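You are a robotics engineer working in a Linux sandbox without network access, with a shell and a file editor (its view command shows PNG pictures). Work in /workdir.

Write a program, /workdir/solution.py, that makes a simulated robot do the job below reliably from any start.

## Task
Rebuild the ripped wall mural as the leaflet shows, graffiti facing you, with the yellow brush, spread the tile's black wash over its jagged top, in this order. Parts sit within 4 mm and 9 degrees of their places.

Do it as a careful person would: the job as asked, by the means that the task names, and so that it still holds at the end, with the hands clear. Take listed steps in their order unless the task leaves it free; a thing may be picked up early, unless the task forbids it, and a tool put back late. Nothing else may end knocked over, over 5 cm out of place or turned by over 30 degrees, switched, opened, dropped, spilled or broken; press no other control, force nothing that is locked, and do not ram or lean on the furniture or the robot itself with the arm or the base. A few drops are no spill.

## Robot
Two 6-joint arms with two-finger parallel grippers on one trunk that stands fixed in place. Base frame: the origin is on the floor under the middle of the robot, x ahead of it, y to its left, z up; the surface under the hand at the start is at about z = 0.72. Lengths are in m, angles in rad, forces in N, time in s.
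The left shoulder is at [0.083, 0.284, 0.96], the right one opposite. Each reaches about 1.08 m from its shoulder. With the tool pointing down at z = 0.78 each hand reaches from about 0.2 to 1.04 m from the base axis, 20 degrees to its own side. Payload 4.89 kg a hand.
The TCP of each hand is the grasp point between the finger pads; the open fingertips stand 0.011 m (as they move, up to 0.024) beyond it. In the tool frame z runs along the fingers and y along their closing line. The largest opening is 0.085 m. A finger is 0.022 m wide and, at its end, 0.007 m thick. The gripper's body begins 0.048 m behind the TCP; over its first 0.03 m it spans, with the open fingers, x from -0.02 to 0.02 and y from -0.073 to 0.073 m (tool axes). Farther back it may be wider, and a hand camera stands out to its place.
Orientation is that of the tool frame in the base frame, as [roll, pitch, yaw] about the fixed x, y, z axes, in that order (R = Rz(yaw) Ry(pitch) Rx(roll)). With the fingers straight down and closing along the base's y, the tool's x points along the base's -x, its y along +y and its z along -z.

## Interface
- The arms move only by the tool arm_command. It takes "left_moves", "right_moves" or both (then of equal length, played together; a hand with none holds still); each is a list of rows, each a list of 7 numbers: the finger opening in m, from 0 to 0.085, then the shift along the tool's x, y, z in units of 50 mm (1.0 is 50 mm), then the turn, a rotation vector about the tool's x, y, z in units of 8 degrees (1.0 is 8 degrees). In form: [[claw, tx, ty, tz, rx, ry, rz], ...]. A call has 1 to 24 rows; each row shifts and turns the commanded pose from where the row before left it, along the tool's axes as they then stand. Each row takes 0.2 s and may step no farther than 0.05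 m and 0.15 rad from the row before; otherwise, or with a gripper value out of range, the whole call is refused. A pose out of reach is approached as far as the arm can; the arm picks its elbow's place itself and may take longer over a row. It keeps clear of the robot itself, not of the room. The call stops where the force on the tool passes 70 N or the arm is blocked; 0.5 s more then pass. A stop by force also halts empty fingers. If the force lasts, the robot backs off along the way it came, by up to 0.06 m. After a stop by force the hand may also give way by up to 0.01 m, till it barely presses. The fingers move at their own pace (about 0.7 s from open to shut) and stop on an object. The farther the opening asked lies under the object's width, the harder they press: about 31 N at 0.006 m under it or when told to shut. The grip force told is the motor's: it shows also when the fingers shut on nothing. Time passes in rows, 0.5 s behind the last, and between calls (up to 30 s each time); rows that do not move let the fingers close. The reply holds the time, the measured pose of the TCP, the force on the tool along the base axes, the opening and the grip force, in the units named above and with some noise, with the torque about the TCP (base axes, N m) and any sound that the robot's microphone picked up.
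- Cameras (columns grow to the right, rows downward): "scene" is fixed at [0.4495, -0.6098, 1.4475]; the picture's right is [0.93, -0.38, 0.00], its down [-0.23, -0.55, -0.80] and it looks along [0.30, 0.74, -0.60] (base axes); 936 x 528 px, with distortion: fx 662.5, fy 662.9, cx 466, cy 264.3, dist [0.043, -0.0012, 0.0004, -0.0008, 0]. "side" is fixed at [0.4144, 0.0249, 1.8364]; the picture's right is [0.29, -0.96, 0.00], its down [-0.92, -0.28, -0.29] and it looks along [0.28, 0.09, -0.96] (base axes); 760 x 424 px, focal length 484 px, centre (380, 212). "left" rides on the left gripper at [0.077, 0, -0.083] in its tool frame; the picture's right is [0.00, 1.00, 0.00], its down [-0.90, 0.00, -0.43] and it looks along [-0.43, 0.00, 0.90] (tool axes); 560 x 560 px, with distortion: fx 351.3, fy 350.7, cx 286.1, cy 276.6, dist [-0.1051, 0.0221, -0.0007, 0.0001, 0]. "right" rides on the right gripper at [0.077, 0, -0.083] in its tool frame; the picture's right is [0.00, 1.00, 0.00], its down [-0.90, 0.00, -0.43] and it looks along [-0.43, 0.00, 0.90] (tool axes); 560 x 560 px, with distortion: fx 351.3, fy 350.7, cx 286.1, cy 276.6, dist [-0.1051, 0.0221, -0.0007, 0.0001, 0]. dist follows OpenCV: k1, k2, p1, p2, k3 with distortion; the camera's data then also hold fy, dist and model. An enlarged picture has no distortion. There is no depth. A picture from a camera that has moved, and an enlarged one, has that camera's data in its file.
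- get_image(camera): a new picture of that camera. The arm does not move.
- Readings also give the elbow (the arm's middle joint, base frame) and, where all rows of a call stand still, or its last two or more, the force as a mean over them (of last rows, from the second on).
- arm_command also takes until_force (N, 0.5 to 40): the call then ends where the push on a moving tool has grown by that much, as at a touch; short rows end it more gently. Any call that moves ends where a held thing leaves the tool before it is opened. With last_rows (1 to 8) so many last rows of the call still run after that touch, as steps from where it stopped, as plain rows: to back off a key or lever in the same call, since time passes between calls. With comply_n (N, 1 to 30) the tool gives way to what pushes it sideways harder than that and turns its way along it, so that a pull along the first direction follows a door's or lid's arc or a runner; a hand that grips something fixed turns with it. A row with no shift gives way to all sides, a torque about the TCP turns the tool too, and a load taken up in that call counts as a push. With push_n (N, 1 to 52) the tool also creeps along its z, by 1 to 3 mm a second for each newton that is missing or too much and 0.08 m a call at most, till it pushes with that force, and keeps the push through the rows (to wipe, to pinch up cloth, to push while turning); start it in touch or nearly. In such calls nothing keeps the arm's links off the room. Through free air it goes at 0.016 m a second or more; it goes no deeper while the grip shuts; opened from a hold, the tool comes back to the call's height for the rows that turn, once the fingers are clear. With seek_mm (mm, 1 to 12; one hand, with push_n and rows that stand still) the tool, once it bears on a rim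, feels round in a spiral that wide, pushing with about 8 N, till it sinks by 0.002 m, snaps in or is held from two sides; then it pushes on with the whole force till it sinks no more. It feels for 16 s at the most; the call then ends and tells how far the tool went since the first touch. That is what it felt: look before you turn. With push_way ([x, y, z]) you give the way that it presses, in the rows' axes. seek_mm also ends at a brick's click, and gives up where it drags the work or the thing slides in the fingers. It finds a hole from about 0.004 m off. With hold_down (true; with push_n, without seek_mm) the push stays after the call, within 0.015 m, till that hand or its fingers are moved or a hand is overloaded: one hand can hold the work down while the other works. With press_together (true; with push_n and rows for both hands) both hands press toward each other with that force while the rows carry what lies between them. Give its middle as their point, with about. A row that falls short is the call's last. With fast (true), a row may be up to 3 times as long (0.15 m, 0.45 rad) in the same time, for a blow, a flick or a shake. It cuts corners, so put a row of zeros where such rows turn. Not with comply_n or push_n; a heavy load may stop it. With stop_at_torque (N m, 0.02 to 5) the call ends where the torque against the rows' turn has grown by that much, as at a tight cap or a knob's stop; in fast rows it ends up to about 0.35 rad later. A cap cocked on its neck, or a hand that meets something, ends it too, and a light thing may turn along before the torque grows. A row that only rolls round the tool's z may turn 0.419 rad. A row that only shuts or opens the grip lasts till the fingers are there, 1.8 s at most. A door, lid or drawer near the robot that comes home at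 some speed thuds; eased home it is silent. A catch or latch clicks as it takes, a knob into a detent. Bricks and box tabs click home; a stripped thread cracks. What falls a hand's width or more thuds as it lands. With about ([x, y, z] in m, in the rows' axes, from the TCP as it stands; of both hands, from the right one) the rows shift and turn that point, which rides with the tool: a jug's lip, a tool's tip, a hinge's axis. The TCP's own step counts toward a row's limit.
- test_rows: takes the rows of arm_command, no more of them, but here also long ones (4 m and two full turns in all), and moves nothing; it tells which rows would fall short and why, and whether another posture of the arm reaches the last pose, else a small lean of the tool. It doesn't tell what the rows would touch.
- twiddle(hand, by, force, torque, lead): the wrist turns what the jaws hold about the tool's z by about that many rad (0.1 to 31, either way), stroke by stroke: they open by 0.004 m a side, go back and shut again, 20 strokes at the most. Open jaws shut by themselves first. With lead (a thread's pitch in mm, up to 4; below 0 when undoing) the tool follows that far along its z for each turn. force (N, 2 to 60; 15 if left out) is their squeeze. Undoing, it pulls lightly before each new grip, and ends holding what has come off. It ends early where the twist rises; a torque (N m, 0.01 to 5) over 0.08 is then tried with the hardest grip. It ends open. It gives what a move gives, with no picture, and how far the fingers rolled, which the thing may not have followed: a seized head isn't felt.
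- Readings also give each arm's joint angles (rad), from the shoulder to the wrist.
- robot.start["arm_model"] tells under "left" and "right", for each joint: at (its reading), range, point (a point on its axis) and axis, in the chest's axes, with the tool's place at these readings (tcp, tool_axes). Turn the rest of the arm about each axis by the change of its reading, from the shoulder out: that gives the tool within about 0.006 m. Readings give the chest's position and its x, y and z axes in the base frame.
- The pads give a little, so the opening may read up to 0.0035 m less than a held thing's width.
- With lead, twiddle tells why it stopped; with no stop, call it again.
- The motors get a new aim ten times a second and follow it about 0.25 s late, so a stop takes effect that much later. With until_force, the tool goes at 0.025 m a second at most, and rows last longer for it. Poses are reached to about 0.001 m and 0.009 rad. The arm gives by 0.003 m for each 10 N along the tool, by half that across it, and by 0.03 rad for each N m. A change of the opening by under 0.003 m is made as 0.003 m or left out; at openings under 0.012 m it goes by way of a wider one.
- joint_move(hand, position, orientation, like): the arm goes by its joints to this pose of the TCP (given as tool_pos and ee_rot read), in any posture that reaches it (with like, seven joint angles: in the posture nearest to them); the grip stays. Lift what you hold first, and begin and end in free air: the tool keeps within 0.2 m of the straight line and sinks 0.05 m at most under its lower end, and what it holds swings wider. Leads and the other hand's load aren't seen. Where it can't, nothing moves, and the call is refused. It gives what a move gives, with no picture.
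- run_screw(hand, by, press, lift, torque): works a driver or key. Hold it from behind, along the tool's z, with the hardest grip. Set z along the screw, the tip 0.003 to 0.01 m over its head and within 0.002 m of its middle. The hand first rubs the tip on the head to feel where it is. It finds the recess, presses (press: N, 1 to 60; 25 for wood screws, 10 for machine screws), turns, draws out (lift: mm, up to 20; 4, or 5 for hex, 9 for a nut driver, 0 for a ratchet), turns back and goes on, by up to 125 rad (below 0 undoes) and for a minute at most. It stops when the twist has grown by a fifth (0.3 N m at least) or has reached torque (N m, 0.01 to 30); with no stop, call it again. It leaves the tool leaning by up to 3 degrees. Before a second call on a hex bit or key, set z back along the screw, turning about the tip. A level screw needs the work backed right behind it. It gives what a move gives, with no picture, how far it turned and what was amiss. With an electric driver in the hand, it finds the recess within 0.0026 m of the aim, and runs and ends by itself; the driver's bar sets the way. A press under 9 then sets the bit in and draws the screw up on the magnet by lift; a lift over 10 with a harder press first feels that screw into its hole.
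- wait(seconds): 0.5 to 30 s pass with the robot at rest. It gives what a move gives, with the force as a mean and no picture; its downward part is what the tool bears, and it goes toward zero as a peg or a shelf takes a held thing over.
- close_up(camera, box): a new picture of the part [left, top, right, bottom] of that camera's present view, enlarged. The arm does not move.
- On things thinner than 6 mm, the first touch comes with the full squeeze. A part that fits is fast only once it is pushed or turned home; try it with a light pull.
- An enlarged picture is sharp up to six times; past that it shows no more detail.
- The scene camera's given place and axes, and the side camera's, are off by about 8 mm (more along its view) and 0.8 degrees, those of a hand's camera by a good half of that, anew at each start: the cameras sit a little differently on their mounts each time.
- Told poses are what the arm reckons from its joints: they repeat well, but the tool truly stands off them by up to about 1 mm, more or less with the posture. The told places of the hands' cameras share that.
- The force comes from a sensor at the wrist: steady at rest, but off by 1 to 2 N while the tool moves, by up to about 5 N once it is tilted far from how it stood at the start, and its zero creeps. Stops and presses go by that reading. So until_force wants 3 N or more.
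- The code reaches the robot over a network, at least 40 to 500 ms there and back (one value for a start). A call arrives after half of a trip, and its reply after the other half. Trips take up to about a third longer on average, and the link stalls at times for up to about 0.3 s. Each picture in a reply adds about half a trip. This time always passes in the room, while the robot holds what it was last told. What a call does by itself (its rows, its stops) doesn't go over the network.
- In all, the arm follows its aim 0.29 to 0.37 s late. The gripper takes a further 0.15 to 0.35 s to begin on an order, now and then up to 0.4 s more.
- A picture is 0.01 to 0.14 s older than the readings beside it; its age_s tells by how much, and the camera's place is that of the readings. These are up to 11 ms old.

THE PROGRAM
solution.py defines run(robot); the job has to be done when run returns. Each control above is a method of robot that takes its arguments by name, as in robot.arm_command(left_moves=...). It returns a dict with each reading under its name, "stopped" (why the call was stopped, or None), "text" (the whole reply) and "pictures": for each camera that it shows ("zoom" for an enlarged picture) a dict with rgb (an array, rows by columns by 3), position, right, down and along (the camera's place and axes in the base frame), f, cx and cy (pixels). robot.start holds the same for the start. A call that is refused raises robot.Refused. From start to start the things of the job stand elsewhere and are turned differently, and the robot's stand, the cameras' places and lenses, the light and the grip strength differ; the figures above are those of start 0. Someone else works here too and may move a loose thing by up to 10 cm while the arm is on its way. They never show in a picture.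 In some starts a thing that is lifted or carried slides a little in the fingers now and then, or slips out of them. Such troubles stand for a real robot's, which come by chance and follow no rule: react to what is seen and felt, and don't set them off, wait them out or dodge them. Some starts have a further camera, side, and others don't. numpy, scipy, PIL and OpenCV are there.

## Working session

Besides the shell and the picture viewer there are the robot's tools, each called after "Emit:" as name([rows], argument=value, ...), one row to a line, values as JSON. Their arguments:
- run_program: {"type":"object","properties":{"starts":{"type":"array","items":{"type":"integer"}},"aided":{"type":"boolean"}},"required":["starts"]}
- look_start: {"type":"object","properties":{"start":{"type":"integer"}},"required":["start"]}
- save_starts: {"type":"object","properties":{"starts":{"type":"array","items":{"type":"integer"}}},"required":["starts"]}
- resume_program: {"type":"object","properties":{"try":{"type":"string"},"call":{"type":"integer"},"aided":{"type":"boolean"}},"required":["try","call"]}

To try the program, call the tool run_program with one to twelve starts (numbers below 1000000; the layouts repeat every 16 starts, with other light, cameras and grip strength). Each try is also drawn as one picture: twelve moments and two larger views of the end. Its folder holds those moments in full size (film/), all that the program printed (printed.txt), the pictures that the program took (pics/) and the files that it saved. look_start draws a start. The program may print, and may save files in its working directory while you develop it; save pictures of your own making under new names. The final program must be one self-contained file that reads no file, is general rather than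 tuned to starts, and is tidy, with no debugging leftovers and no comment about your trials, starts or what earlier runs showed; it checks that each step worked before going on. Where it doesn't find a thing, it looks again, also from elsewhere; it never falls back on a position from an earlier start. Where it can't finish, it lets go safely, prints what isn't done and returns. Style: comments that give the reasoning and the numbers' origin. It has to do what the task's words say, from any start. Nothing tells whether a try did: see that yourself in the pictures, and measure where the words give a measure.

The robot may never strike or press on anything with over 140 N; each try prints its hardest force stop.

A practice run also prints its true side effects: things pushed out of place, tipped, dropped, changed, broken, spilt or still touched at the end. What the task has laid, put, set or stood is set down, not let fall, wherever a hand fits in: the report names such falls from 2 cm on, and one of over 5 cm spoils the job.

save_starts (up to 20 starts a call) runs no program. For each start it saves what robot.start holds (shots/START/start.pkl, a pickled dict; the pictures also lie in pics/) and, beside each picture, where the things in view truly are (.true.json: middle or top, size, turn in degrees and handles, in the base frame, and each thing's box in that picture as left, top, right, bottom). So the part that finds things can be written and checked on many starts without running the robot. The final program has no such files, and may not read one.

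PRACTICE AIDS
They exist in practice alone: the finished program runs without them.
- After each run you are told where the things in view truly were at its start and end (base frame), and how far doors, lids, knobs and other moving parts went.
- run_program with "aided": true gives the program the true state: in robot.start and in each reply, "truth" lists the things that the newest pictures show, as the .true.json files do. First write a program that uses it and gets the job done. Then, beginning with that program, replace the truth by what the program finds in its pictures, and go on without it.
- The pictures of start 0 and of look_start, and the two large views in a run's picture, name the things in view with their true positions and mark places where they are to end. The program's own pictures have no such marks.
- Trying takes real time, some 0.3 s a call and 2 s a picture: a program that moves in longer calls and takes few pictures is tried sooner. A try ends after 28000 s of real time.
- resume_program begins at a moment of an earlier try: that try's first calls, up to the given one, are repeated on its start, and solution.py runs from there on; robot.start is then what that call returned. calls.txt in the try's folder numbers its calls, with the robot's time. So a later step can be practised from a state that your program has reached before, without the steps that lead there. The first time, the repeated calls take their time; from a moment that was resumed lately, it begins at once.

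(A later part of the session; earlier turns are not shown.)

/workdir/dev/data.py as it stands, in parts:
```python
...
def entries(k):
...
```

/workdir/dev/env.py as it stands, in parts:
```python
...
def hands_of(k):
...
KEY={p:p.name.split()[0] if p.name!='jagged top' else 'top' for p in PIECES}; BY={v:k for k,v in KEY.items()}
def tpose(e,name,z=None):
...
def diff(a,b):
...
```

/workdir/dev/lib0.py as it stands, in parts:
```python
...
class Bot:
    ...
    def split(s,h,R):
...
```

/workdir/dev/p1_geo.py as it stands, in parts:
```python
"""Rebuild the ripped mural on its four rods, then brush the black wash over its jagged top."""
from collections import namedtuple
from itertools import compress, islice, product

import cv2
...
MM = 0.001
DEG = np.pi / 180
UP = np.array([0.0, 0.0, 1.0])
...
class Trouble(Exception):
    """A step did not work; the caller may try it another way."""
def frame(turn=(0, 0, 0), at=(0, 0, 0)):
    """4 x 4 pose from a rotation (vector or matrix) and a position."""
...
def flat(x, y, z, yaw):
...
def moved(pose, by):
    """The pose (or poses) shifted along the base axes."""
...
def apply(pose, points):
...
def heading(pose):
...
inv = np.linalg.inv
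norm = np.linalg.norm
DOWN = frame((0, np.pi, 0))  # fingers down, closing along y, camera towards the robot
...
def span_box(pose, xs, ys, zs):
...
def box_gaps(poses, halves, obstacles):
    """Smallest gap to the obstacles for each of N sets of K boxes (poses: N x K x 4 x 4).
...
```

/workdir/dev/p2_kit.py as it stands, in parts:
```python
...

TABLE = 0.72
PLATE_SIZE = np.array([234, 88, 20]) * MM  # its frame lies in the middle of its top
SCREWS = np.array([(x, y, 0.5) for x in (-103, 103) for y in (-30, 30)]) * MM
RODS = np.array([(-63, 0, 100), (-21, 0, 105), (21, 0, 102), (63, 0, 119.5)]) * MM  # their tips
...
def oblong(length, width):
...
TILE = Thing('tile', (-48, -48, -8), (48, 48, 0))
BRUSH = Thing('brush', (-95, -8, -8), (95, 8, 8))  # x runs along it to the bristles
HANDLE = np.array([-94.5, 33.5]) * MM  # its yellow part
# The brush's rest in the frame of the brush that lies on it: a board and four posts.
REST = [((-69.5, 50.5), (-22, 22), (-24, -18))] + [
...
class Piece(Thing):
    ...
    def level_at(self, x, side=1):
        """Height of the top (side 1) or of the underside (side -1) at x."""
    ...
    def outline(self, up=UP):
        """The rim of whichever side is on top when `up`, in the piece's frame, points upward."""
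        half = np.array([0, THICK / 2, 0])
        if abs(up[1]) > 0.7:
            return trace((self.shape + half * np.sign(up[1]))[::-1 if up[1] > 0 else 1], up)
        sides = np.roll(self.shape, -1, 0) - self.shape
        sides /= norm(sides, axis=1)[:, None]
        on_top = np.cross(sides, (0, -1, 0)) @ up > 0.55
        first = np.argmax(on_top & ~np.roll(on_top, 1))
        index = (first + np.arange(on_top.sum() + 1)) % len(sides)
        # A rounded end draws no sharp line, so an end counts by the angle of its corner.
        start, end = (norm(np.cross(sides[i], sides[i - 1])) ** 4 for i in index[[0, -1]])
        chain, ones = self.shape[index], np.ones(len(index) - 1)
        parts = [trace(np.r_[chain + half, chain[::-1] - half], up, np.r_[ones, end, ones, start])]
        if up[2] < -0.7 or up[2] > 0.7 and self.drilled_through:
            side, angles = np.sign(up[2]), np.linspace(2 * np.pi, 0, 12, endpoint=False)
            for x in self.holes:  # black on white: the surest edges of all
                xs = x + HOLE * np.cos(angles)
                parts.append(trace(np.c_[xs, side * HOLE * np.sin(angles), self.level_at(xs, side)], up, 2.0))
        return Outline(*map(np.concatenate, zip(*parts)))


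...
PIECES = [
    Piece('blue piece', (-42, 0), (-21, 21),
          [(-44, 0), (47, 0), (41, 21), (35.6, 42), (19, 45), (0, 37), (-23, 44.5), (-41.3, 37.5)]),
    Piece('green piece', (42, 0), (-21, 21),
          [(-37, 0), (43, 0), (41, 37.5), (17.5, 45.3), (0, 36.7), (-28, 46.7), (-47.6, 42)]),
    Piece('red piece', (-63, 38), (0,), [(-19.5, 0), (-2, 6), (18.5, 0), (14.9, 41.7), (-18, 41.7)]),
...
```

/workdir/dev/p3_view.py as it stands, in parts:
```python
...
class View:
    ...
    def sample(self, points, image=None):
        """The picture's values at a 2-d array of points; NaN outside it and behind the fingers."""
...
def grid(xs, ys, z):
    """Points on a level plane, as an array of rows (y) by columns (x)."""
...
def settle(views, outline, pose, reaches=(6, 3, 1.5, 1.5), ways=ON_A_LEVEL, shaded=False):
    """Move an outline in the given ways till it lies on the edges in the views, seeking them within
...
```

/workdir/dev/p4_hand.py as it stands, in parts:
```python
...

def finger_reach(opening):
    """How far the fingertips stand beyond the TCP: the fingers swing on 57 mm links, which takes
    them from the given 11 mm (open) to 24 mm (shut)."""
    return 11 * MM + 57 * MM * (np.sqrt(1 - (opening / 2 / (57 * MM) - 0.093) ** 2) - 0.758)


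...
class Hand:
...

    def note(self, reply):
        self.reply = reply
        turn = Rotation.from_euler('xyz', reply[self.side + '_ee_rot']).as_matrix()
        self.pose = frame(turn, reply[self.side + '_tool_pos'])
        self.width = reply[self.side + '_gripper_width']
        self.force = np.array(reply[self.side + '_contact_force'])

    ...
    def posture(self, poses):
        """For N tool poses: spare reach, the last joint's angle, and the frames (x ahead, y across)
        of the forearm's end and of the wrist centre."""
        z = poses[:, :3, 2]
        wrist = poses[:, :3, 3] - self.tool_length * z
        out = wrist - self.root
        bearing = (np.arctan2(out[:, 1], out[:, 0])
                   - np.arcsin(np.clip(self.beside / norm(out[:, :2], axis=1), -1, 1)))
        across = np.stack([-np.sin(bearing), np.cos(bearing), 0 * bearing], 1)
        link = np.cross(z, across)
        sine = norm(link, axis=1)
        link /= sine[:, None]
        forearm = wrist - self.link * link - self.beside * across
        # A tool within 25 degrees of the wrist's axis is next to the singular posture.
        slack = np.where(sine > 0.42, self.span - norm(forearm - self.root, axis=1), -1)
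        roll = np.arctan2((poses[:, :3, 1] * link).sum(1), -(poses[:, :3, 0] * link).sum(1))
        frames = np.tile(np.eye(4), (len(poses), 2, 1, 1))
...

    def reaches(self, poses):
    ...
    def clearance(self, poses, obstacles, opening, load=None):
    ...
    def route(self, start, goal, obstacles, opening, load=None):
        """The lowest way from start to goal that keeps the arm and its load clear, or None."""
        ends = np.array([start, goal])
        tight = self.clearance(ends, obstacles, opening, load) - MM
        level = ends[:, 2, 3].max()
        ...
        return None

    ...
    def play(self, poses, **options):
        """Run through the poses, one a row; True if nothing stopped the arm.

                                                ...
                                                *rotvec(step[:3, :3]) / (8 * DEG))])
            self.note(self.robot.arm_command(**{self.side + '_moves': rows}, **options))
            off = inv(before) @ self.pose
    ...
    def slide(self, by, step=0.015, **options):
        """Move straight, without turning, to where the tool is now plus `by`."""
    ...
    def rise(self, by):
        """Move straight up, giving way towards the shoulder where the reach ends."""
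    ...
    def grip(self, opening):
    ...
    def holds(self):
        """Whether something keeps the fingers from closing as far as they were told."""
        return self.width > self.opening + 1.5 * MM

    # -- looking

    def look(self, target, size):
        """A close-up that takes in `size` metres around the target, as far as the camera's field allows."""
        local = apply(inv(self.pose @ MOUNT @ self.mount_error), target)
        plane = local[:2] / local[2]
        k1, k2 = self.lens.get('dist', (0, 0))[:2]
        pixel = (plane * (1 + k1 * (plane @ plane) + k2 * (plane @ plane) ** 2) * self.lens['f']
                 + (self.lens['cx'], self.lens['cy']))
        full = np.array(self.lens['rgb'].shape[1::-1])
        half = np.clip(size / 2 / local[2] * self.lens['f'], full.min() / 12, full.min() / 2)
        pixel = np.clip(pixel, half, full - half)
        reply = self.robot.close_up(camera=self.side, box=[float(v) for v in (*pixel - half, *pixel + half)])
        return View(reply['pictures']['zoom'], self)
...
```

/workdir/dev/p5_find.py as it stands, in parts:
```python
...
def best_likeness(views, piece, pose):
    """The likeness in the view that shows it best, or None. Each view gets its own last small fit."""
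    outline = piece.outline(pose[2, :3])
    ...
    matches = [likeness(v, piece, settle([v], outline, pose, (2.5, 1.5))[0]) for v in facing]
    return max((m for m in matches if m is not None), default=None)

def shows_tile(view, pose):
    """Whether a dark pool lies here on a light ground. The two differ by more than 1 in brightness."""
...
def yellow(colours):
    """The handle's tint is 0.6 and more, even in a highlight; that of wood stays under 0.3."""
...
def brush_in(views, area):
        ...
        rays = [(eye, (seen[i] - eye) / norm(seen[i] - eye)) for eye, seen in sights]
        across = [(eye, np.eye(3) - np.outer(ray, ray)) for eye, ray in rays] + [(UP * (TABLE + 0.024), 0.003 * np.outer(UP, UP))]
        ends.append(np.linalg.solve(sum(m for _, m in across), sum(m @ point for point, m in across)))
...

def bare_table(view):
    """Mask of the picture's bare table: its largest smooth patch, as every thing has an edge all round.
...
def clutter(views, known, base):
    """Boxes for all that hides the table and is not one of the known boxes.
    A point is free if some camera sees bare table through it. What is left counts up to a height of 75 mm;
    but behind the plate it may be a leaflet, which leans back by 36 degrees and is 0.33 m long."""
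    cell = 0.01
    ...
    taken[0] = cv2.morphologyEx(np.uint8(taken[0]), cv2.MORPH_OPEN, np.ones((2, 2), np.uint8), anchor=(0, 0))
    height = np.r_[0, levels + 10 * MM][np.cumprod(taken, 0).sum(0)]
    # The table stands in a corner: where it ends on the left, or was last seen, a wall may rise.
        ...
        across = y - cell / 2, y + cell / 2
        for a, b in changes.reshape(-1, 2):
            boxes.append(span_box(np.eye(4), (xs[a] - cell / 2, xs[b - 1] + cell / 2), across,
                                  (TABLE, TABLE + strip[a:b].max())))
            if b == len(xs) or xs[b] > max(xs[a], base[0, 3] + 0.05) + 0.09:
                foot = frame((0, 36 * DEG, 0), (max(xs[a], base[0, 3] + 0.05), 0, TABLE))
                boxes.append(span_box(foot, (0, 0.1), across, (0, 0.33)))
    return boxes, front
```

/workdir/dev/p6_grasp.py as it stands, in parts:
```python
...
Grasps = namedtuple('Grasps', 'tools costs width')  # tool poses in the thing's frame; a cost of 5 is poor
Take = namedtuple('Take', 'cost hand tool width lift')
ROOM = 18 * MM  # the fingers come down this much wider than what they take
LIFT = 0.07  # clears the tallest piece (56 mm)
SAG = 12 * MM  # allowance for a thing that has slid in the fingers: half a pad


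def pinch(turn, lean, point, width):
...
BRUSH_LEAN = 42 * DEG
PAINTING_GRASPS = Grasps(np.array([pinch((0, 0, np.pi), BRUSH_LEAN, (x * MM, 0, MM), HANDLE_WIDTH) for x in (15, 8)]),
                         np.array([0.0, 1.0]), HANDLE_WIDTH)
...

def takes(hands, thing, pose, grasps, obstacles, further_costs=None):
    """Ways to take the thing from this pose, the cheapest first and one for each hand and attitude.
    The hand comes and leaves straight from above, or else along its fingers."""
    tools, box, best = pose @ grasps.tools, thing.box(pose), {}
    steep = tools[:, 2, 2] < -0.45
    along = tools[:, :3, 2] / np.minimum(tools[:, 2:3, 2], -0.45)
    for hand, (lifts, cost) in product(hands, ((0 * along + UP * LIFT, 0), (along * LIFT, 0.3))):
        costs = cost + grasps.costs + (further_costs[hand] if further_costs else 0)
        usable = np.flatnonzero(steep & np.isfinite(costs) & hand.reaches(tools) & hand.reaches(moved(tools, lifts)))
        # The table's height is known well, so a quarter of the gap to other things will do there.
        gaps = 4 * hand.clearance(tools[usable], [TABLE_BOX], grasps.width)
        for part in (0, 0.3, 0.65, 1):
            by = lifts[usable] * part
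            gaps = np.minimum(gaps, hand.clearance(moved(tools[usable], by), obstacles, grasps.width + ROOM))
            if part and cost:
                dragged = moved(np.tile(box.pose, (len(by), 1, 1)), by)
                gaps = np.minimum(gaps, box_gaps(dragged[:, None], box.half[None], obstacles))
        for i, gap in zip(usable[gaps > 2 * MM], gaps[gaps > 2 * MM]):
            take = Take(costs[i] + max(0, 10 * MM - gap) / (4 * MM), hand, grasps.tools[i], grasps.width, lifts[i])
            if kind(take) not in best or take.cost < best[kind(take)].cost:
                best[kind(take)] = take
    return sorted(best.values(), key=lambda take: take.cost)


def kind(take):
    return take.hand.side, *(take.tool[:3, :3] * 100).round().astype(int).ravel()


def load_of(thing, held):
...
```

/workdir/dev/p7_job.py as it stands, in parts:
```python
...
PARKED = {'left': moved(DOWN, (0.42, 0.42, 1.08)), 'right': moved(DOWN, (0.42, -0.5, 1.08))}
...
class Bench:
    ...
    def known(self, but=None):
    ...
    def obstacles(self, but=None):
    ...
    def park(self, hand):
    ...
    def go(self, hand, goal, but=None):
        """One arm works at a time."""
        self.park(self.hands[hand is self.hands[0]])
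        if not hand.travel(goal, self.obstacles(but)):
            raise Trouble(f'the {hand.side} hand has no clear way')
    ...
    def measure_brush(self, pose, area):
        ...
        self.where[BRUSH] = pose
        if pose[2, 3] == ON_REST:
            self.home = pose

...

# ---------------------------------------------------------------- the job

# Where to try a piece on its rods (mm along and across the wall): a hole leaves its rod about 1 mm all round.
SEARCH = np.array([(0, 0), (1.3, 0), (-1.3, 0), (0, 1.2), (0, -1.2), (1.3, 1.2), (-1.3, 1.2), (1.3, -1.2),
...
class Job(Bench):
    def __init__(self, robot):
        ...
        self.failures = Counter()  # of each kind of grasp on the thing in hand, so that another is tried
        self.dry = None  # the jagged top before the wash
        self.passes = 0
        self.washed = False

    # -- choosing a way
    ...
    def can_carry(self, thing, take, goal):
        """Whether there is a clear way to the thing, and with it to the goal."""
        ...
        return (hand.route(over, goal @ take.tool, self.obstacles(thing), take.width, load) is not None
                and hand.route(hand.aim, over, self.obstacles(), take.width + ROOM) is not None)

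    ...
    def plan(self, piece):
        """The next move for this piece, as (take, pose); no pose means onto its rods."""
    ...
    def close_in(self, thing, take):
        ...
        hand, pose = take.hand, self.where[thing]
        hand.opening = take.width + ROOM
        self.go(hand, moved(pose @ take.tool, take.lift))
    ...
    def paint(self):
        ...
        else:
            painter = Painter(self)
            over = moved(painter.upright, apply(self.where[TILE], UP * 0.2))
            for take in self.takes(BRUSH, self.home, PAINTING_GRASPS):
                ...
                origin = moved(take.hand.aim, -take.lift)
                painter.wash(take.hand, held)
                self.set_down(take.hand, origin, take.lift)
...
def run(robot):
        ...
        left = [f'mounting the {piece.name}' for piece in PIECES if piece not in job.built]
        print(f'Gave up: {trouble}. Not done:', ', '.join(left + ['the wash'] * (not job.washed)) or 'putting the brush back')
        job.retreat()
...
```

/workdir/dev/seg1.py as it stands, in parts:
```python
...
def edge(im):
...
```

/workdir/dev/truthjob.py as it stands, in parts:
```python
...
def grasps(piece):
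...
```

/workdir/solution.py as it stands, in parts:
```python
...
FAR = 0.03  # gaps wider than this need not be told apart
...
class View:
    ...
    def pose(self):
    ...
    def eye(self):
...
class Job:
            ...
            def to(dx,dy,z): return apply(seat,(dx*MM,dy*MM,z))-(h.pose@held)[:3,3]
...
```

```bash
cd /workdir && python3 - <<'E'
import re
def sub(f,a,b,n=1):
    s=open(f).read(); assert s.count(a)>=1,(f,a); open(f,'w').write(s.replace(a,b) if n==0 else s.replace(a,b,n))
s=open('dev/p7_job.py').read()
i=s.index("\n\n# ---------------------------------------------------------------- the job")
open('dev/p7_bench.py','w').write(s[:i]); open('dev/p9_job.py','w').write(s[i:])
import os; os.remove('dev/p7_job.py')

sub('dev/p1_geo.py',"from collections import namedtuple\nfrom itertools import compress, islice, product\n",
 "from collections import Counter, namedtuple\nfrom contextlib import contextmanager, suppress\nfrom itertools import chain, compress, islice, product\n")
sub('dev/p2_kit.py',"TABLE = 0.72\n","TABLE = 0.72\nTABLE_BOX = span_box(np.eye(4), (0.4, 2), (-2, 2), (0, TABLE))\n")
sub('dev/p2_kit.py',"# The brush's rest in","ON_REST = TABLE + 24 * MM  # its height on its rest\n# The brush's rest in")
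sub('dev/p2_kit.py',"chain, ones = self.shape[index]","ridge, ones = self.shape[index]")
sub('dev/p2_kit.py',"np.r_[chain + half, chain[::-1] - half]","np.r_[ridge + half, ridge[::-1] - half]")

sub('dev/p4_hand.py',"link /= sine[:, None]","link /= np.maximum(sine, 1e-9)[:, None]")
sub('dev/p4_hand.py',"        ends = np.array([start, goal])\n","        ends, obstacles = np.array([start, goal]), obstacles + [TABLE_BOX]\n")
sub('dev/p4_hand.py',"self.note(self.robot.arm_command(**{self.side + '_moves': rows}, **options))","self.note(self.call('arm_command', **{self.side + '_moves': rows}, **options))")
sub('dev/p4_hand.py',"reply = self.robot.close_up(camera=self.side, box=","reply = self.call('close_up', camera=self.side, box=")
sub('dev/p4_hand.py',"    def note(self, reply):","""    def call(self, control, **arguments):
        try:
            return getattr(self.robot, control)(**arguments)
        except self.robot.Refused as refusal:
            raise Trouble(f'{control} was refused: {refusal}') from refusal

    def note(self, reply):""")
sub('dev/p4_hand.py',"""        return self.width > self.opening + 1.5 * MM
""","""        return self.width > self.opening + 1.5 * MM

    def close_on(self, width):
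        \"\"\"Plaster breaks under the full grip, so close in the smallest steps that the gripper makes, till it holds.\"\"\"
        for opening in width + 3 * MM - np.arange(5) * 3.2 * MM:
            self.grip(opening)
            if self.holds():
                return

    def release(self):
        self.grip(self.width + ROOM)
        self.load = None
""")
sub('dev/p4_hand.py',"def finger_reach(opening):","""ROOM = 18 * MM  # the fingers come down this much wider than what they take
SAFE_HEIGHT = 1.0  # with the TCP here, whatever is held clears the rods and the wall


def finger_reach(opening):""")
sub('dev/p4_hand.py',"arms\n\nROOM","arms\n\nROOM")
sub('dev/p6_grasp.py',"ROOM = 18 * MM  # the fingers come down this much wider than what they take\n","")

sub('dev/p5_find.py',"\"\"\"The likeness in the view that shows it best, or None. Each","\"\"\"The likeness in the view that shows it best. Each")
sub('dev/p5_find.py',"if m is not None), default=None)","if m is not None), default=0)")
sub('dev/p5_find.py',"def bare_table(view):",'''def shows_handle(view, pose):
    """Whether the yellow handle lies here and ends where it should."""
    xs = np.r_[np.arange(-70, 26, 5), 48, 54] * MM
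    colours = view.sample(apply(pose, np.outer(xs, (1, 0, 0)))[None])[0]
    seen = np.isfinite(colours[:-2, 0])
    return seen.sum() >= 3 and yellow(colours[:-2])[seen].mean() > 0.7 and not yellow(colours[-2:]).any()


def find_again(views, thing, pose, near=False):
    """The thing's pose if it still is about where it was, else None. The hand shades what it is near to."""
    if thing is BRUSH:
        return pose if any(shows_handle(view, pose) for view in views) else None
    outline = oblong(*TILE.size[:2]) if thing is TILE else thing.outline(pose[2, :3])
    found, fit = settle(views, outline, pose, (4, 2, 1.5, 1.5), shaded=near)
    if thing is TILE:
        return found if fit > 0.5 and any(shows_tile(view, found) for view in views) else None
    # A piece's own rim fits by over 0.7; a rim that merely crosses other edges stays under 0.55.
    return found if fit > 0.6 else None


def bristles_end(view, tool, tip):
    """A point on the camera's ray through the end of the held brush, which should be near `tip`; or None."""
    side = tool[:3, 1]
    outward = np.cross(side, tip - view.eye) / norm(tip - view.eye)
    line = tip + np.outer(np.arange(-30, 25, 0.25) * MM, outward)
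    light = view.sample(line[:, None] + np.outer(np.array([-12, 12, -2, -1, 0, 1, 2]) * MM, side))[..., 0]
    dark = light[:, :2].min(1) - light[:, 2:].min(1) > 0.35  # against what lies beside the 16 mm wide tuft
    runs = np.flatnonzero(np.diff(np.r_[0, dark, 0])).reshape(-1, 2)
    start, end = max(runs, key=np.ptp, default=(0, 0))
    return line[end] if end - start > 30 and end < len(line) else None


def leaflet(x, ys):
    """The room taken by a leaflet that stands at x: it leans back by 36 degrees and is 0.33 m long."""
    return span_box(frame((0, 36 * DEG, 0), (x, 0, TABLE)), (0, 0.1), ys, (0, 0.33))


def unseen_clutter(base, front):
    """What to keep out of till the table has been looked over: a layer as high as the things on it,
    the leaflet behind the plate, and a wall beyond the work's left end."""
    return [span_box(np.eye(4), (front, 2), (-2, 2), (TABLE, TABLE + 0.075)), leaflet(base[0, 3] + 0.05, (-2, 2)),
            span_box(np.eye(4), (0, 2), (base[1, 3] + 0.55, 2), (0, 2))]


def bare_table(view):''')
sub('dev/p5_find.py',"""                foot = frame((0, 36 * DEG, 0), (max(xs[a], base[0, 3] + 0.05), 0, TABLE))
                boxes.append(span_box(foot, (0, 0.1), across, (0, 0.33)))
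""","""                boxes.append(leaflet(max(xs[a], base[0, 3] + 0.05), across))
""")
sub('dev/p5_find.py',"but behind the plate it may be a leaflet, which leans back by 36 degrees and is 0.33 m long.","but a long stretch behind the plate may be the leaflet. Returns the boxes and the table's near edge.")
sub('dev/p5_find.py',"[(UP * (TABLE + 0.024), 0.003","[(UP * ON_REST, 0.003")

sub('dev/p7_bench.py',"        self.park(self.hands[hand is self.hands[0]])\n","        self.park(next(other for other in self.hands if other is not hand))\n")
sub('dev/p7_bench.py',"""        if pose[2, 3] == ON_REST:
""","""        if pose[2, 3] == ON_REST and (self.home is None or norm(pose[:3, 3] - self.home[:3, 3]) < 0.11):
""")

j='dev/p9_job.py'
sub(j,"""        self.dry = None  # the jagged top before the wash
        self.passes = 0
        self.washed = False
""","        self.painter = Painter(self)\n")
sub(j,"            painter = Painter(self)\n            over = moved(painter.upright,","            over = moved(self.painter.attitude,")
sub(j,"                painter.wash(take.hand, held)","                self.painter.wash(take.hand, held)")
sub(j,"self.washed","self.painter.done",0); sub(j,"job.washed","job.painter.done",0)
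E
cat > dev/p8_paint.py <<'E'


# ---------------------------------------------------------------- the wash

class Painter:
    """Brushes the wash onto the jagged top, with the brush upright and the hand leaning towards the robot."""

    TOP = PIECES[-1]
    LANES = np.array([0, -10, 10]) * MM  # the tuft is 16 mm wide, the wall 34 mm
    STROKE = np.arange(-54, 57, 2) * MM  # one row each: 10 mm a second lets the push follow the bumps
    PUSH = 3.0  # newtons: the least that the wrist tells reliably

    def __init__(self, bench):
        self.bench = bench
        self.hand = self.tip = None  # the tip lies in the tool frame
        self.dry = None
        self.passes = 0
        self.done = False

    @property
    def attitude(self):
        return frame((0, 0, heading(self.bench.base) + np.pi / 2)) @ DOWN @ frame((0, BRUSH_LEAN - 87 * DEG, 0))

    @property
    def seat(self):
        return self.bench.base @ self.TOP.seat

    def bring_tip(self, point):
        self.bench.go(self.hand, moved(self.attitude, point - apply(self.attitude, self.tip)))

    def touch(self, within, what):
        if self.hand.slide(-UP * within, MM, until_force=self.PUSH) or not self.hand.holds():
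            raise Trouble(f'the brush did not touch {what}')

    def brightness(self):
        """Of a grid of places on the top, against the wall's front, which cancels the camera's exposure."""
        self.bring_tip(apply(self.seat, (0, 0, self.TOP.high[2] + 0.06)))
        view = self.hand.look(apply(self.seat, self.TOP.middle), 0.17)
        xs, ys = np.arange(-54, 57, 3) * MM, np.arange(-14, 15, 2) * MM
        top = view.sample(apply(self.seat, grid(xs, ys, self.TOP.level_at(xs))))
        return top[..., 0] - np.nanmedian(view.sample(apply(self.seat, self.TOP.cells)[None])[..., 0])

    def dip(self):
        """Load the brush. The touch and the camera's bearing also tell where its tip is, should it have slid."""
        hand, tile = self.hand, self.bench.where[TILE]
        self.bring_tip(tile[:3, 3] + UP * 0.1)
        tile = find_again([hand.look(tile[:3, 3], 0.17)], TILE, tile, near=True)
        if tile is None:
            raise Trouble('the tile is not where it was seen')
        self.bench.where[TILE] = tile
        tip = apply(hand.pose, self.tip)
        view = hand.look(tip, 0.08)
        end = bristles_end(view, hand.pose, tip)
        way, tip = (UP, tip) if end is None else (end - view.eye, end)
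        self.tip = apply(inv(hand.pose), tip)
        hand.slide(tile[:3, 3] + UP * (SAG + 6 * MM) - tip, 0.01)
        self.touch(2 * SAG + 6 * MM, 'the wash')
        tip = apply(hand.pose, self.tip)
        self.tip = apply(inv(hand.pose), tip + way * (tile[2, 3] - tip[2]) / way[2]) * (1, 0, 1)
        hand.rise(0.06)

    def stroke(self, y, xs):
        hand = self.hand
        path = apply(self.seat, np.c_[xs, y + 0 * xs, self.TOP.level_at(xs)])
        self.bring_tip(path[0] + UP * 0.03)
        hand.slide(-UP * 0.02, 5 * MM, until_force=6)
        push = max(1.0, self.PUSH + hand.force[2])  # the push goes by the reading, which is not zero in free air
        self.touch(0.02, 'the jagged top')
        for first in range(0, len(path) - 1, 19):
            hand.aim = frame(hand.aim[:3, :3], hand.pose[:3, 3])
            hand.play([moved(hand.aim, point - path[first]) for point in path[first + 1:first + 20]],
                      push_n=float(push), push_way=(-hand.aim[2, :3]).tolist())
            if hand.reply['stopped'] or not hand.holds():
                raise Trouble('a stroke was cut short')
        hand.rise(0.035)

    def wash(self, hand, held):
        """Dip and brush, to and fro by turns, till the top shows dark all over."""
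        self.hand, self.tip = hand, apply(held, (BRUSH.high[0], 0, 0))
        if self.dry is None:
            self.dry = self.brightness()
        while not self.done:
            self.dip()
            for y in self.LANES:
                self.stroke(y, self.STROKE[::(-1) ** self.passes])
            self.passes += 1
            # The wash halves the plaster's brightness, which is 0.7 as a logarithm.
            covered = np.mean(self.dry - self.brightness() > 0.3)
            self.done = self.passes >= 2 and covered > (0.97 if self.passes < 4 else 0.85)
            if not self.done and self.passes >= 5:
                raise Trouble(f'the wash covers only {covered:.0%} of the top')
E
cat > dev/spy.py <<'E'


# ======== development spy
import json, time, traceback
TN={'blue piece':'blue wall piece','green piece':'green wall piece','red piece':'red wall piece','purple piece':'purple wall piece','yellow piece':'yellow wall piece','small piece':'small wall piece','jagged top':'jagged wall top','tile':'wash tile','brush':'yellow brush'}
TOFF={'blue piece':1.4,'green piece':-2,'red piece':-.4,'purple piece':0,'yellow piece':-.5,'small piece':-1,'jagged top':1.4}
class Spy:
    def __init__(s,r): s.r=r; s.start=r.start; s.Refused=r.Refused; s.n=0; s.truth={}; s.log=[]; s.calls=[]; s.stack=[]; s.take(r.start); s.t=0
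    def take(s,rep):
        for t in rep.get('truth') or []: s.truth[t['name']]=t
    def __getattr__(s,k):
        def f(**kw):
            rep=getattr(s.r,k)(**kw); s.n+=1; s.take(rep); s.t=rep.get('t',s.t)
            s.calls.append(dict(n=s.n,k=k,tag=' '.join(s.stack),kw=kw,rep={a:(np.array(b).tolist() if not isinstance(b,(str,type(None),dict)) else b) for a,b in rep.items() if a not in ('pictures','truth','arm_model')}))
            if k=='close_up':
                h=[h for h in JOB.hands if h.side==kw['camera']][0]
                s.log.append(dict(n=s.n,tag=' '.join(s.stack[-3:]),hand=kw['camera'],truth=rep.get('truth'),tool=h.pose.tolist(),width=h.width,mount=h.mount_error.tolist(),base=None if JOB.base is None else JOB.base.tolist()))
            if rep.get('stopped') and 'as was asked' not in rep['stopped']: print('   STOP',s.n,s.stack,rep['stopped'][:110])
            if 'heard' in rep.get('text',''): print('   ',s.n,s.stack,[l for l in rep['text'].split('\n') if 'heard' in l])
            return rep
        return f
def terr(thing,pose):
    t=SPY.truth.get(TN[thing.name])
    if t is None or pose is None: return None
    if t['tilt']>10: return 'tilt %d d %s'%(t['tilt'],((t['centre']-apply(pose,thing.middle))*1000).round())
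    T=flat(*t['centre'],t['yaw']*DEG+(np.pi if thing.name=='jagged top' else 0))
    if thing.name in TOFF: T=T@frame(at=(-TOFF[thing.name]*MM,0,-t['size'][2]/2))
    d=inv(T)@pose
    return '[%.1f %.1f %.1f|%.1f]'%(*d[:3,3]*1000,heading(d)/DEG)
def watch(cls,name,after=None):
    f=getattr(cls,name)
    def g(self,*a,**k):
        SPY.stack.append(name+''.join(':'+x.name.split()[0] for x in a[:1] if isinstance(x,Thing))); n0=SPY.n; c0=time.process_time()
        try: r=f(self,*a,**k)
        finally: SPY.stack.pop()
        if after: after(self,a,r,SPY.n-n0,time.process_time()-c0)
        return r
    setattr(cls,name,g)
def P(*a): print('%d|%.0fs'%(SPY.n,SPY.t),*a)
watch(Bench,'find_plate'); watch(Bench,'view_face'); watch(Bench,'identify'); watch(Job,'build'); watch(Job,'paint'); watch(Job,'press',lambda s,a,r,n,c:P('PRESS',a[0].name,a[1]))
watch(Job,'set_down'); watch(Painter,'stroke'); watch(Job,'retreat')
watch(Bench,'calibrate',lambda s,a,r,n,c:P('cal',r,s.base[:2,3].round(4),round(heading(s.base)/DEG,2),[(h.mount_error[:3,3]*1000).round(1).tolist() for h in s.hands],n,'cpu %.0f'%c))
watch(Bench,'survey',lambda s,a,r,n,c:P('survey',n,'cpu %.0f'%c,len(s.clutter),' '.join(t.name.split()[0]+('?' if t in s.unsure else '')+str(terr(t,s.where.get(t))) for t in PIECES+[TILE,BRUSH] if t not in s.built)))
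watch(Bench,'measure_brush',lambda s,a,r,n,c:P('brush',terr(BRUSH,s.where.get(BRUSH))) if 'paint' in SPY.stack else None)
LINE=[]
watch(Job,'plan',lambda s,a,r,n,c:(LINE.clear(),LINE.append('%s %s c%.1f lean%.0f%s cpu%.0f'%(a[0].name,r[0].hand.side,r[0].cost,np.arcsin(np.clip((s.where[a[0]]@r[0].tool)[2,0],-1,1))/DEG,'' if r[1] is None else ' FERRY %s'%r[1][:2,3].round(2),c)),P(*LINE) if r[1] is not None else None))
watch(Job,'close_in',lambda s,a,r,n,c:LINE.append('hover %s n%d'%(terr(a[0],r),n)))
watch(Job,'mount',lambda s,a,r,n,c:LINE.append('mount n%d'%n))
watch(Bench,'height_on_rods',lambda s,a,r,n,c:(P(*LINE,'| h',None if r is None else round(r*1000),terr(a[0],s.base@a[0].seat)),LINE.clear()))
watch(Painter,'dip',lambda s,a,r,n,c:P('dip tip',(s.tip*1000).round(1)))
watch(Painter,'brightness',lambda s,a,r,n,c:P('cover',None if s.dry is None else np.mean(s.dry-r>0.3).round(3)))
_init=Job.__init__
def init(self,robot):
    global JOB; JOB=self; _init(self,robot)
Job.__init__=init
_run=run
def run(robot):
    global SPY; SPY=Spy(robot)
    try: _run(SPY); P('end')
    finally: json.dump(SPY.log,open('log.json','w')); json.dump(SPY.calls,open('calls.json','w'),default=str)
E
cat > dev/build.py <<'E'
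import glob,sys
s=''.join(open(f).read() for f in sorted(glob.glob('/workdir/dev/p[0-9]_*.py')))
for x in sys.argv[1:]: s+=open(f'/workdir/dev/{x}.py').read()
compile(s,'solution.py','exec'); open('/workdir/solution.py','w').write(s); print(len(s.split('\n')),'lines')
E
python3 dev/build.py spy && cat > dev/t_plan2.py <<'E'
from env import *
class R: Refused=KeyError
NAME={v:k for k,v in TN.items()}
def job_of(k):
    r=R(); r.start=pickle.load(open(f'shots/{k}/start.pkl','rb')); j=Job(r)
    E=entries(k); hs,j.base=hands_of(k)
    V=[view(e,hs) for e in E if e['tag']=='survey']; T={}
    for v in V:
        for t in v.e['truth']: T[t['name']]=t
    e=dict(truth=list(T.values()))
    for p in PIECES: j.where[p]=tpose(e,KEY[p])
    j.where[TILE]=flat(*T['wash tile']['centre'][:2],0.728,T['wash tile']['yaw']*DEG)
    j.home=j.where[BRUSH]=flat(*T['yellow brush']['centre'],T['yellow brush']['yaw']*DEG)
    j.clutter,j.front=clutter(V,j.known(),j.base)
    for h in j.hands: h.aim=h.pose=PARKED[h.side]
    return j
if __name__=='__main__':
  for k in map(int,sys.argv[1:]):
    j=job_of(k); out=[]; t0=time.time()
    for p in PIECES:
        try:
            o=''
            for _ in range(3):
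                take,spot=j.plan(p); o+=f"{take.hand.side[0]}{take.cost:.1f}/{np.arcsin(take.tool[2,0])/DEG:.0f}"
                if spot is None: break
                j.where[p]=spot; o+='>'
        except Trouble as e: o+=str(e).upper()
        out.append(KEY[p][:3]+':'+o); j.built.append(p); j.where[p]=j.base@p.seat
    over=moved(j.painter.attitude,apply(j.where[TILE],UP*0.2))
    out.append([(t.hand.side[0],round(float(t.cost),1),j.can_carry(BRUSH,t,over@inv(t.tool))) for t in j.takes(BRUSH,j.home,PAINTING_GRASPS)])
    print(k,*out,round(time.time()-t0,1))
E
python3 dev/t_plan2.py 0 1 2 3 4 5 6 7 8 9 10 11 12 13 14 15
```

```text
1683 lines
0 blu:l1.6/40 gre:r2.2/30 red:l0.0/-0 pur:l0.0/-0 yel:l0.0/-0 sma:r1.8/30>r0.6/-0 top:l0.0/-0 [('l', 1.5, True), ('r', 1.5, True)] 3.8
1 blu:l1.7/30 gre:r1.6/40 red:l0.8/-0 pur:l0.0/-0 yel:l0.0/-0 sma:r0.6/-0 top:l0.0/-0 [('l', 1.5, True), ('r', 1.5, True)] 2.1
2 blu:r4.2/10 gre:r1.6/40 red:l0.0/-0 pur:l0.0/-0 yel:l0.0/-0 sma:NO HAND GETS AT THE SMALL PIECE top:l0.0/-0 [('l', 1.5, True), ('r', 1.5, True)] 2.0
3 blu:r3.2/10 gre:l2.5/-0 red:r1.6/30 pur:l0.3/10 yel:l0.0/-0 sma:l0.6/-0 top:l0.0/-0 [('l', 1.5, True), ('r', 1.5, True)] 1.8
4 blu:NO HAND GETS AT THE BLUE PIECE gre:r1.8/20 red:r0.3/10 pur:l0.0/-0 yel:l0.0/-0 sma:r0.6/-0 top:l0.0/-0 [('r', 1.5, True), ('l', 1.7, True)] 2.5
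5 blu:l2.6/10 gre:r1.6/40 red:r3.4/10 pur:l0.0/-0 yel:l0.0/-0 sma:r0.6/-0 top:l2.5/-0 [('l', 1.5, True), ('r', 1.5, True)] 2.0
6 blu:r2.6/10 gre:r1.7/30 red:r0.3/10 pur:l0.0/-0 yel:l0.0/-0 sma:r3.5/-10 top:l0.0/-0 [('l', 1.5, True), ('r', 1.5, True)] 2.9
7 blu:l1.6/40 gre:r1.7/30 red:l0.0/-0 pur:l1.9/10 yel:l0.0/-0 sma:r0.6/-0 top:l0.0/-0 [('l', 1.5, True), ('r', 1.5, True)] 2.1
8 blu:r3.2/10 gre:l2.5/-0 red:NO HAND GETS AT THE RED PIECE pur:l0.0/-0 yel:l0.0/-0 sma:r0.6/-0 top:l0.0/-0 [('l', 1.5, True), ('r', 1.5, True)] 3.1
9 blu:r3.2/10 gre:l2.5/-0 red:l0.0/-0 pur:l0.0/-0 yel:l0.0/-0 sma:l0.6/-0 top:l0.0/-0 [('l', 1.5, True), ('r', 1.5, True)] 2.6
10 blu:l2.0/20 gre:l1.8/20 red:l0.0/-0 pur:l0.0/-0 yel:l0.0/-0 sma:l0.6/-0 top:l0.0/-0 [('l', 1.5, True), ('r', 1.5, True)] 2.3
11 blu:NO HAND GETS AT THE BLUE PIECE gre:r1.6/40 red:l0.0/-0 pur:l0.5/-0 yel:l0.0/-0 sma:r0.6/-0 top:l0.0/-0 [('l', 1.5, True), ('r', 1.5, True)] 2.3
12 blu:r0.9/10>l1.8/20 gre:r1.6/40 red:r0.7/20 pur:l0.7/-10 yel:l1.1/-0 sma:l4.8/40 top:l0.0/-0 [('l', 1.5, True), ('r', 1.5, True)] 2.7
13 blu:l1.7/30 gre:r1.6/40 red:l2.1/10 pur:l0.0/-0 yel:l0.7/-10 sma:r0.6/-0 top:l0.0/-0 [('l', 1.5, True), ('r', 1.5, True)] 2.4
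14 blu:r5.8/40>l2.0/20 gre:l1.6/40 red:l0.0/-0 pur:l1.7/-0 yel:l1.6/40>l0.0/-0 sma:l0.6/-0 top:l1.6/-0 [('l', 1.5, True)] 3.8
15 blu:l1.6/40 gre:l1.8/20 red:r1.0/30 pur:l0.7/20 yel:l0.2/-0 sma:l0.6/-0 top:l0.0/-0 [('l', 1.5, True), ('r', 1.5, True)] 1.9
```

```bash
cd /workdir && python3 dev/t_clutter.py 2 4 8 11 12 6
```

```text
2 214 front -0.259 left 0.620 t 0.1
4 222 front -0.260 left 0.620 t 0.1
8 231 front -0.259 left 0.620 t 0.1
11 256 front -0.269 left 0.610 t 0.1
12 209 front -0.260 left 0.620 t 0.1
6 227 front -0.269 left 0.610 t 0.1/workdir/dev/t_clutter.py:13: RuntimeWarning: All-NaN slice encountered
  im=np.nan_to_num(np.nanmedian([v.sample(P,picture(v.e)['rgb'].astype(np.float32)) for v in V],0))[...,::-1].astype(np.uint8).copy()
```

View /workdir/pics/m.png

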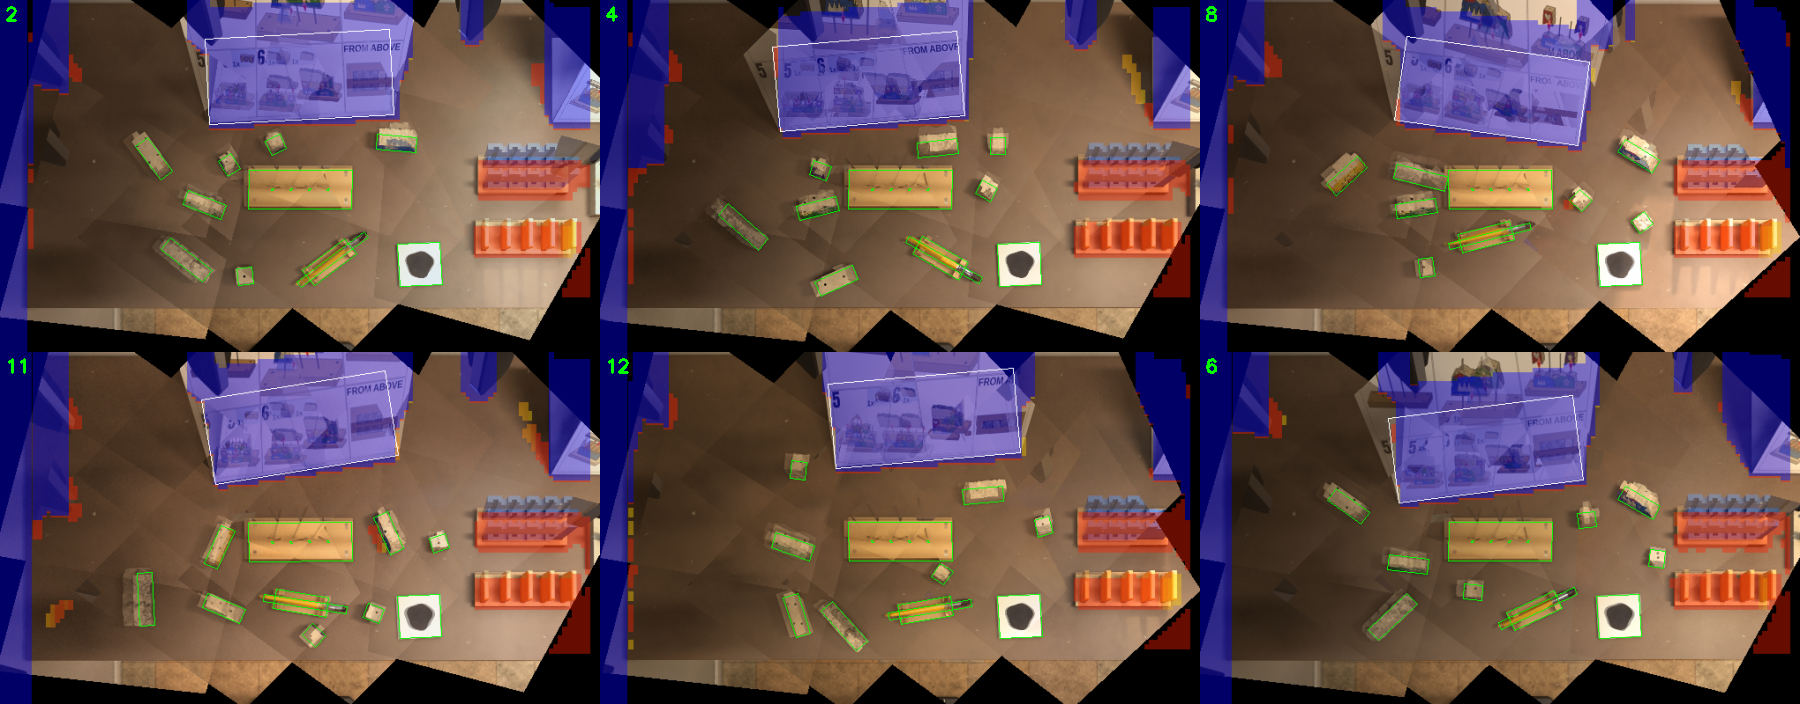

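```bash
cd /workdir && cat > dev/sub.py <<'E'
def sub(f,a,b,n=1):
    f='/workdir/dev/'+f; s=open(f).read(); assert s.count(a)>=1,(f,a); open(f,'w').write(s.replace(a,b) if n==0 else s.replace(a,b,n))
E
cd dev && python3 - <<'E'
from sub import sub
sub('p5_find.py',"""    height = np.r_[0""","""    # A patch that lies wholly within 30 mm of a known thing is that thing's shadow.
    count, labels = cv2.connectedComponents(np.uint8(taken[0]))
    floor = moved(np.tile(np.eye(4), (labels.size, 1, 1, 1)), grid(xs, ys, TABLE).reshape(-1, 1, 3))
    apart = box_gaps(floor, np.zeros((1, 3)), known).reshape(labels.shape) >= FAR
    taken[0] &= np.bincount(labels[apart], minlength=count)[labels] > 0
    height = np.r_[0""")
s=open('p5_find.py').read(); i=s.index("        for a, b in changes.reshape(-1, 2):")
s=s[:i]+"""        for a, b in changes.reshape(-1, 2):
            near, far = xs[a] - cell / 2, xs[b - 1] + cell / 2
            foot = max(near, base[0, 3] + 0.05)
            if b == len(xs) or far > foot + 0.09:
                boxes.append(leaflet(foot, across))
                near += 0.055 * (near == foot)  # from there on the leaflet leans over the box
            boxes.append(span_box(np.eye(4), (near, far), across, (TABLE, TABLE + strip[a:b].max())))
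    return boxes, front
"""
open('p5_find.py','w').write(s)

sub('p6_grasp.py',"'cost hand tool width lift'","'cost hand tool width opening lift'")
s=open('p6_grasp.py').read(); i=s.index("def takes("); j=s.index("def kind(")
s=s[:i]+'''def takes(hands, thing, pose, grasps, obstacles, further_costs=None):
    """Ways to take the thing from this pose, the cheapest first and one for each hand and attitude.
    The hand comes and leaves straight from above, or else along its fingers; in a tight place it opens less."""
    tools, box, best = pose @ grasps.tools, thing.box(pose), {}
    steep = tools[:, 2, 2] < -0.45
    along = tools[:, :3, 2] / np.minimum(tools[:, 2:3, 2], -0.45)
    for hand, slanted, narrow in product(hands, (False, True), (False, True)):
        lifts = LIFT * (along if slanted else np.tile(UP, (len(tools), 1)))
        opening = grasps.width + ROOM / (1 + narrow)
        costs = grasps.costs + 0.3 * slanted + 1.5 * narrow + (further_costs[hand] if further_costs else 0)
        usable = np.flatnonzero(steep & np.isfinite(costs) & hand.reaches(tools) & hand.reaches(moved(tools, lifts)))
        # The table's height is known well, so a quarter of the gap to other things will do there.
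        gaps = 4 * hand.clearance(tools[usable], [TABLE_BOX], grasps.width)
        for part in (0, 0.3, 0.65, 1):
            by = lifts[usable] * part
            gaps = np.minimum(gaps, hand.clearance(moved(tools[usable], by), obstacles, opening))
            if part and slanted:
                dragged = moved(np.tile(box.pose, (len(by), 1, 1)), by)
                gaps = np.minimum(gaps, box_gaps(dragged[:, None], box.half[None], obstacles))
        for i, gap in zip(usable[gaps > 2 * MM], gaps[gaps > 2 * MM]):
            cost = costs[i] + max(0, 10 * MM - gap) / (4 * MM)
            take = Take(cost, hand, grasps.tools[i], grasps.width, opening, lifts[i])
            if kind(take) not in best or cost < best[kind(take)].cost:
                best[kind(take)] = take
    return sorted(best.values(), key=lambda take: take.cost)


'''+s[j:]
open('p6_grasp.py','w').write(s)
sub('p9_job.py',"self.obstacles(), take.width + ROOM) is not None)","self.obstacles(), take.opening) is not None)")
sub('p9_job.py',"hand.opening = take.width + ROOM","hand.opening = take.opening")
E
cd .. && python3 dev/t_plan2.py 0 1 2 3 4 5 6 7 8 9 10 11 12 13 14 15
```

```text
0 blu:l1.6/40 gre:r2.2/30 red:l0.0/-0 pur:l0.0/-0 yel:l0.0/-0 sma:r1.8/30>r0.6/-0 top:l0.0/-0 [('l', 1.5, True), ('r', 1.5, True)] 3.4
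1 blu:l1.6/40 gre:r1.6/40 red:l0.8/-0 pur:l0.0/-0 yel:l0.0/-0 sma:r0.6/-0 top:l0.0/-0 [('l', 1.5, True), ('r', 1.5, True)] 2.4
2 blu:r2.6/10 gre:r1.6/40 red:l0.0/-0 pur:l0.0/-0 yel:l0.0/-0 sma:l2.3/10 top:l0.0/-0 [('l', 1.5, True), ('r', 1.5, True)] 2.2
3 blu:r3.2/10 gre:l2.5/-0 red:r0.7/20 pur:l0.3/10 yel:l0.0/-0 sma:l0.6/-0 top:l0.0/-0 [('l', 1.5, True), ('r', 1.5, True)] 2.1
4 blu:r0.3/10>l1.6/40 gre:r1.8/20 red:r0.3/10 pur:l0.0/-0 yel:l0.0/-0 sma:r0.6/-0 top:l0.0/-0 [('r', 1.5, True), ('l', 1.7, True)] 3.5
5 blu:l2.6/10 gre:r1.6/40 red:r2.9/10 pur:l0.0/-0 yel:l0.0/-0 sma:r0.6/-0 top:l0.0/-0 [('l', 1.5, True), ('r', 1.5, True)] 2.1
6 blu:r2.6/10 gre:r1.7/30 red:r0.3/10 pur:l0.0/-0 yel:l0.0/-0 sma:r3.5/-10 top:l0.0/-0 [('l', 1.5, True), ('r', 1.5, True)] 2.9
7 blu:l1.6/40 gre:r1.7/30 red:l0.0/-0 pur:l1.9/10 yel:l0.0/-0 sma:r0.6/-0 top:l0.0/-0 [('l', 1.5, True), ('r', 1.5, True)] 2.4
8 blu:r3.2/10 gre:l2.5/-0 red:l0.0/-0 pur:l0.0/-0 yel:l0.0/-0 sma:r0.6/-0 top:l0.0/-0 [('l', 1.5, True), ('r', 1.5, True)] 3.2
9 blu:r3.2/10 gre:l1.7/30 red:l0.0/-0 pur:l0.0/-0 yel:l0.0/-0 sma:l0.6/-0 top:l0.0/-0 [('l', 1.5, True), ('r', 1.5, True)] 2.7
10 blu:l1.6/40 gre:l1.8/20 red:l0.0/-0 pur:l0.0/-0 yel:l0.0/-0 sma:l0.6/-0 top:l0.0/-0 [('l', 1.5, True), ('r', 1.5, True)] 2.6
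11 blu:r2.6/10 gre:r1.6/40 red:l0.0/-0 pur:l0.5/-0 yel:l0.0/-0 sma:r0.6/-0 top:l0.0/-0 [('l', 1.5, True), ('r', 1.5, True)] 2.1
12 blu:r0.3/10>l1.8/20 gre:r1.6/40 red:r0.7/20 pur:l0.7/-10 yel:l1.1/-0 sma:l4.8/40 top:l0.0/-0 [('l', 1.5, True), ('r', 1.5, True)] 3.1
13 blu:l1.7/30 gre:r1.6/40 red:l0.5/-0 pur:l0.0/-0 yel:l0.7/-10 sma:r0.6/-0 top:l0.0/-0 [('l', 1.5, True), ('r', 1.5, True)] 2.7
14 blu:l1.6/40 gre:l1.6/40 red:l0.0/-0 pur:l1.7/-0 yel:l1.6/40>l0.0/-0 sma:l0.6/-0 top:l0.0/-0 [('l', 1.5, True)] 3.4
15 blu:l1.6/40 gre:l1.8/20 red:r1.0/30 pur:l0.7/20 yel:l0.2/-0 sma:l0.6/-0 top:l0.0/-0 [('l', 1.5, True), ('r', 1.5, True)] 2.4
```

```bash
cd /workdir && python3 dev/build.py spy
```

```text
1693 lines
```

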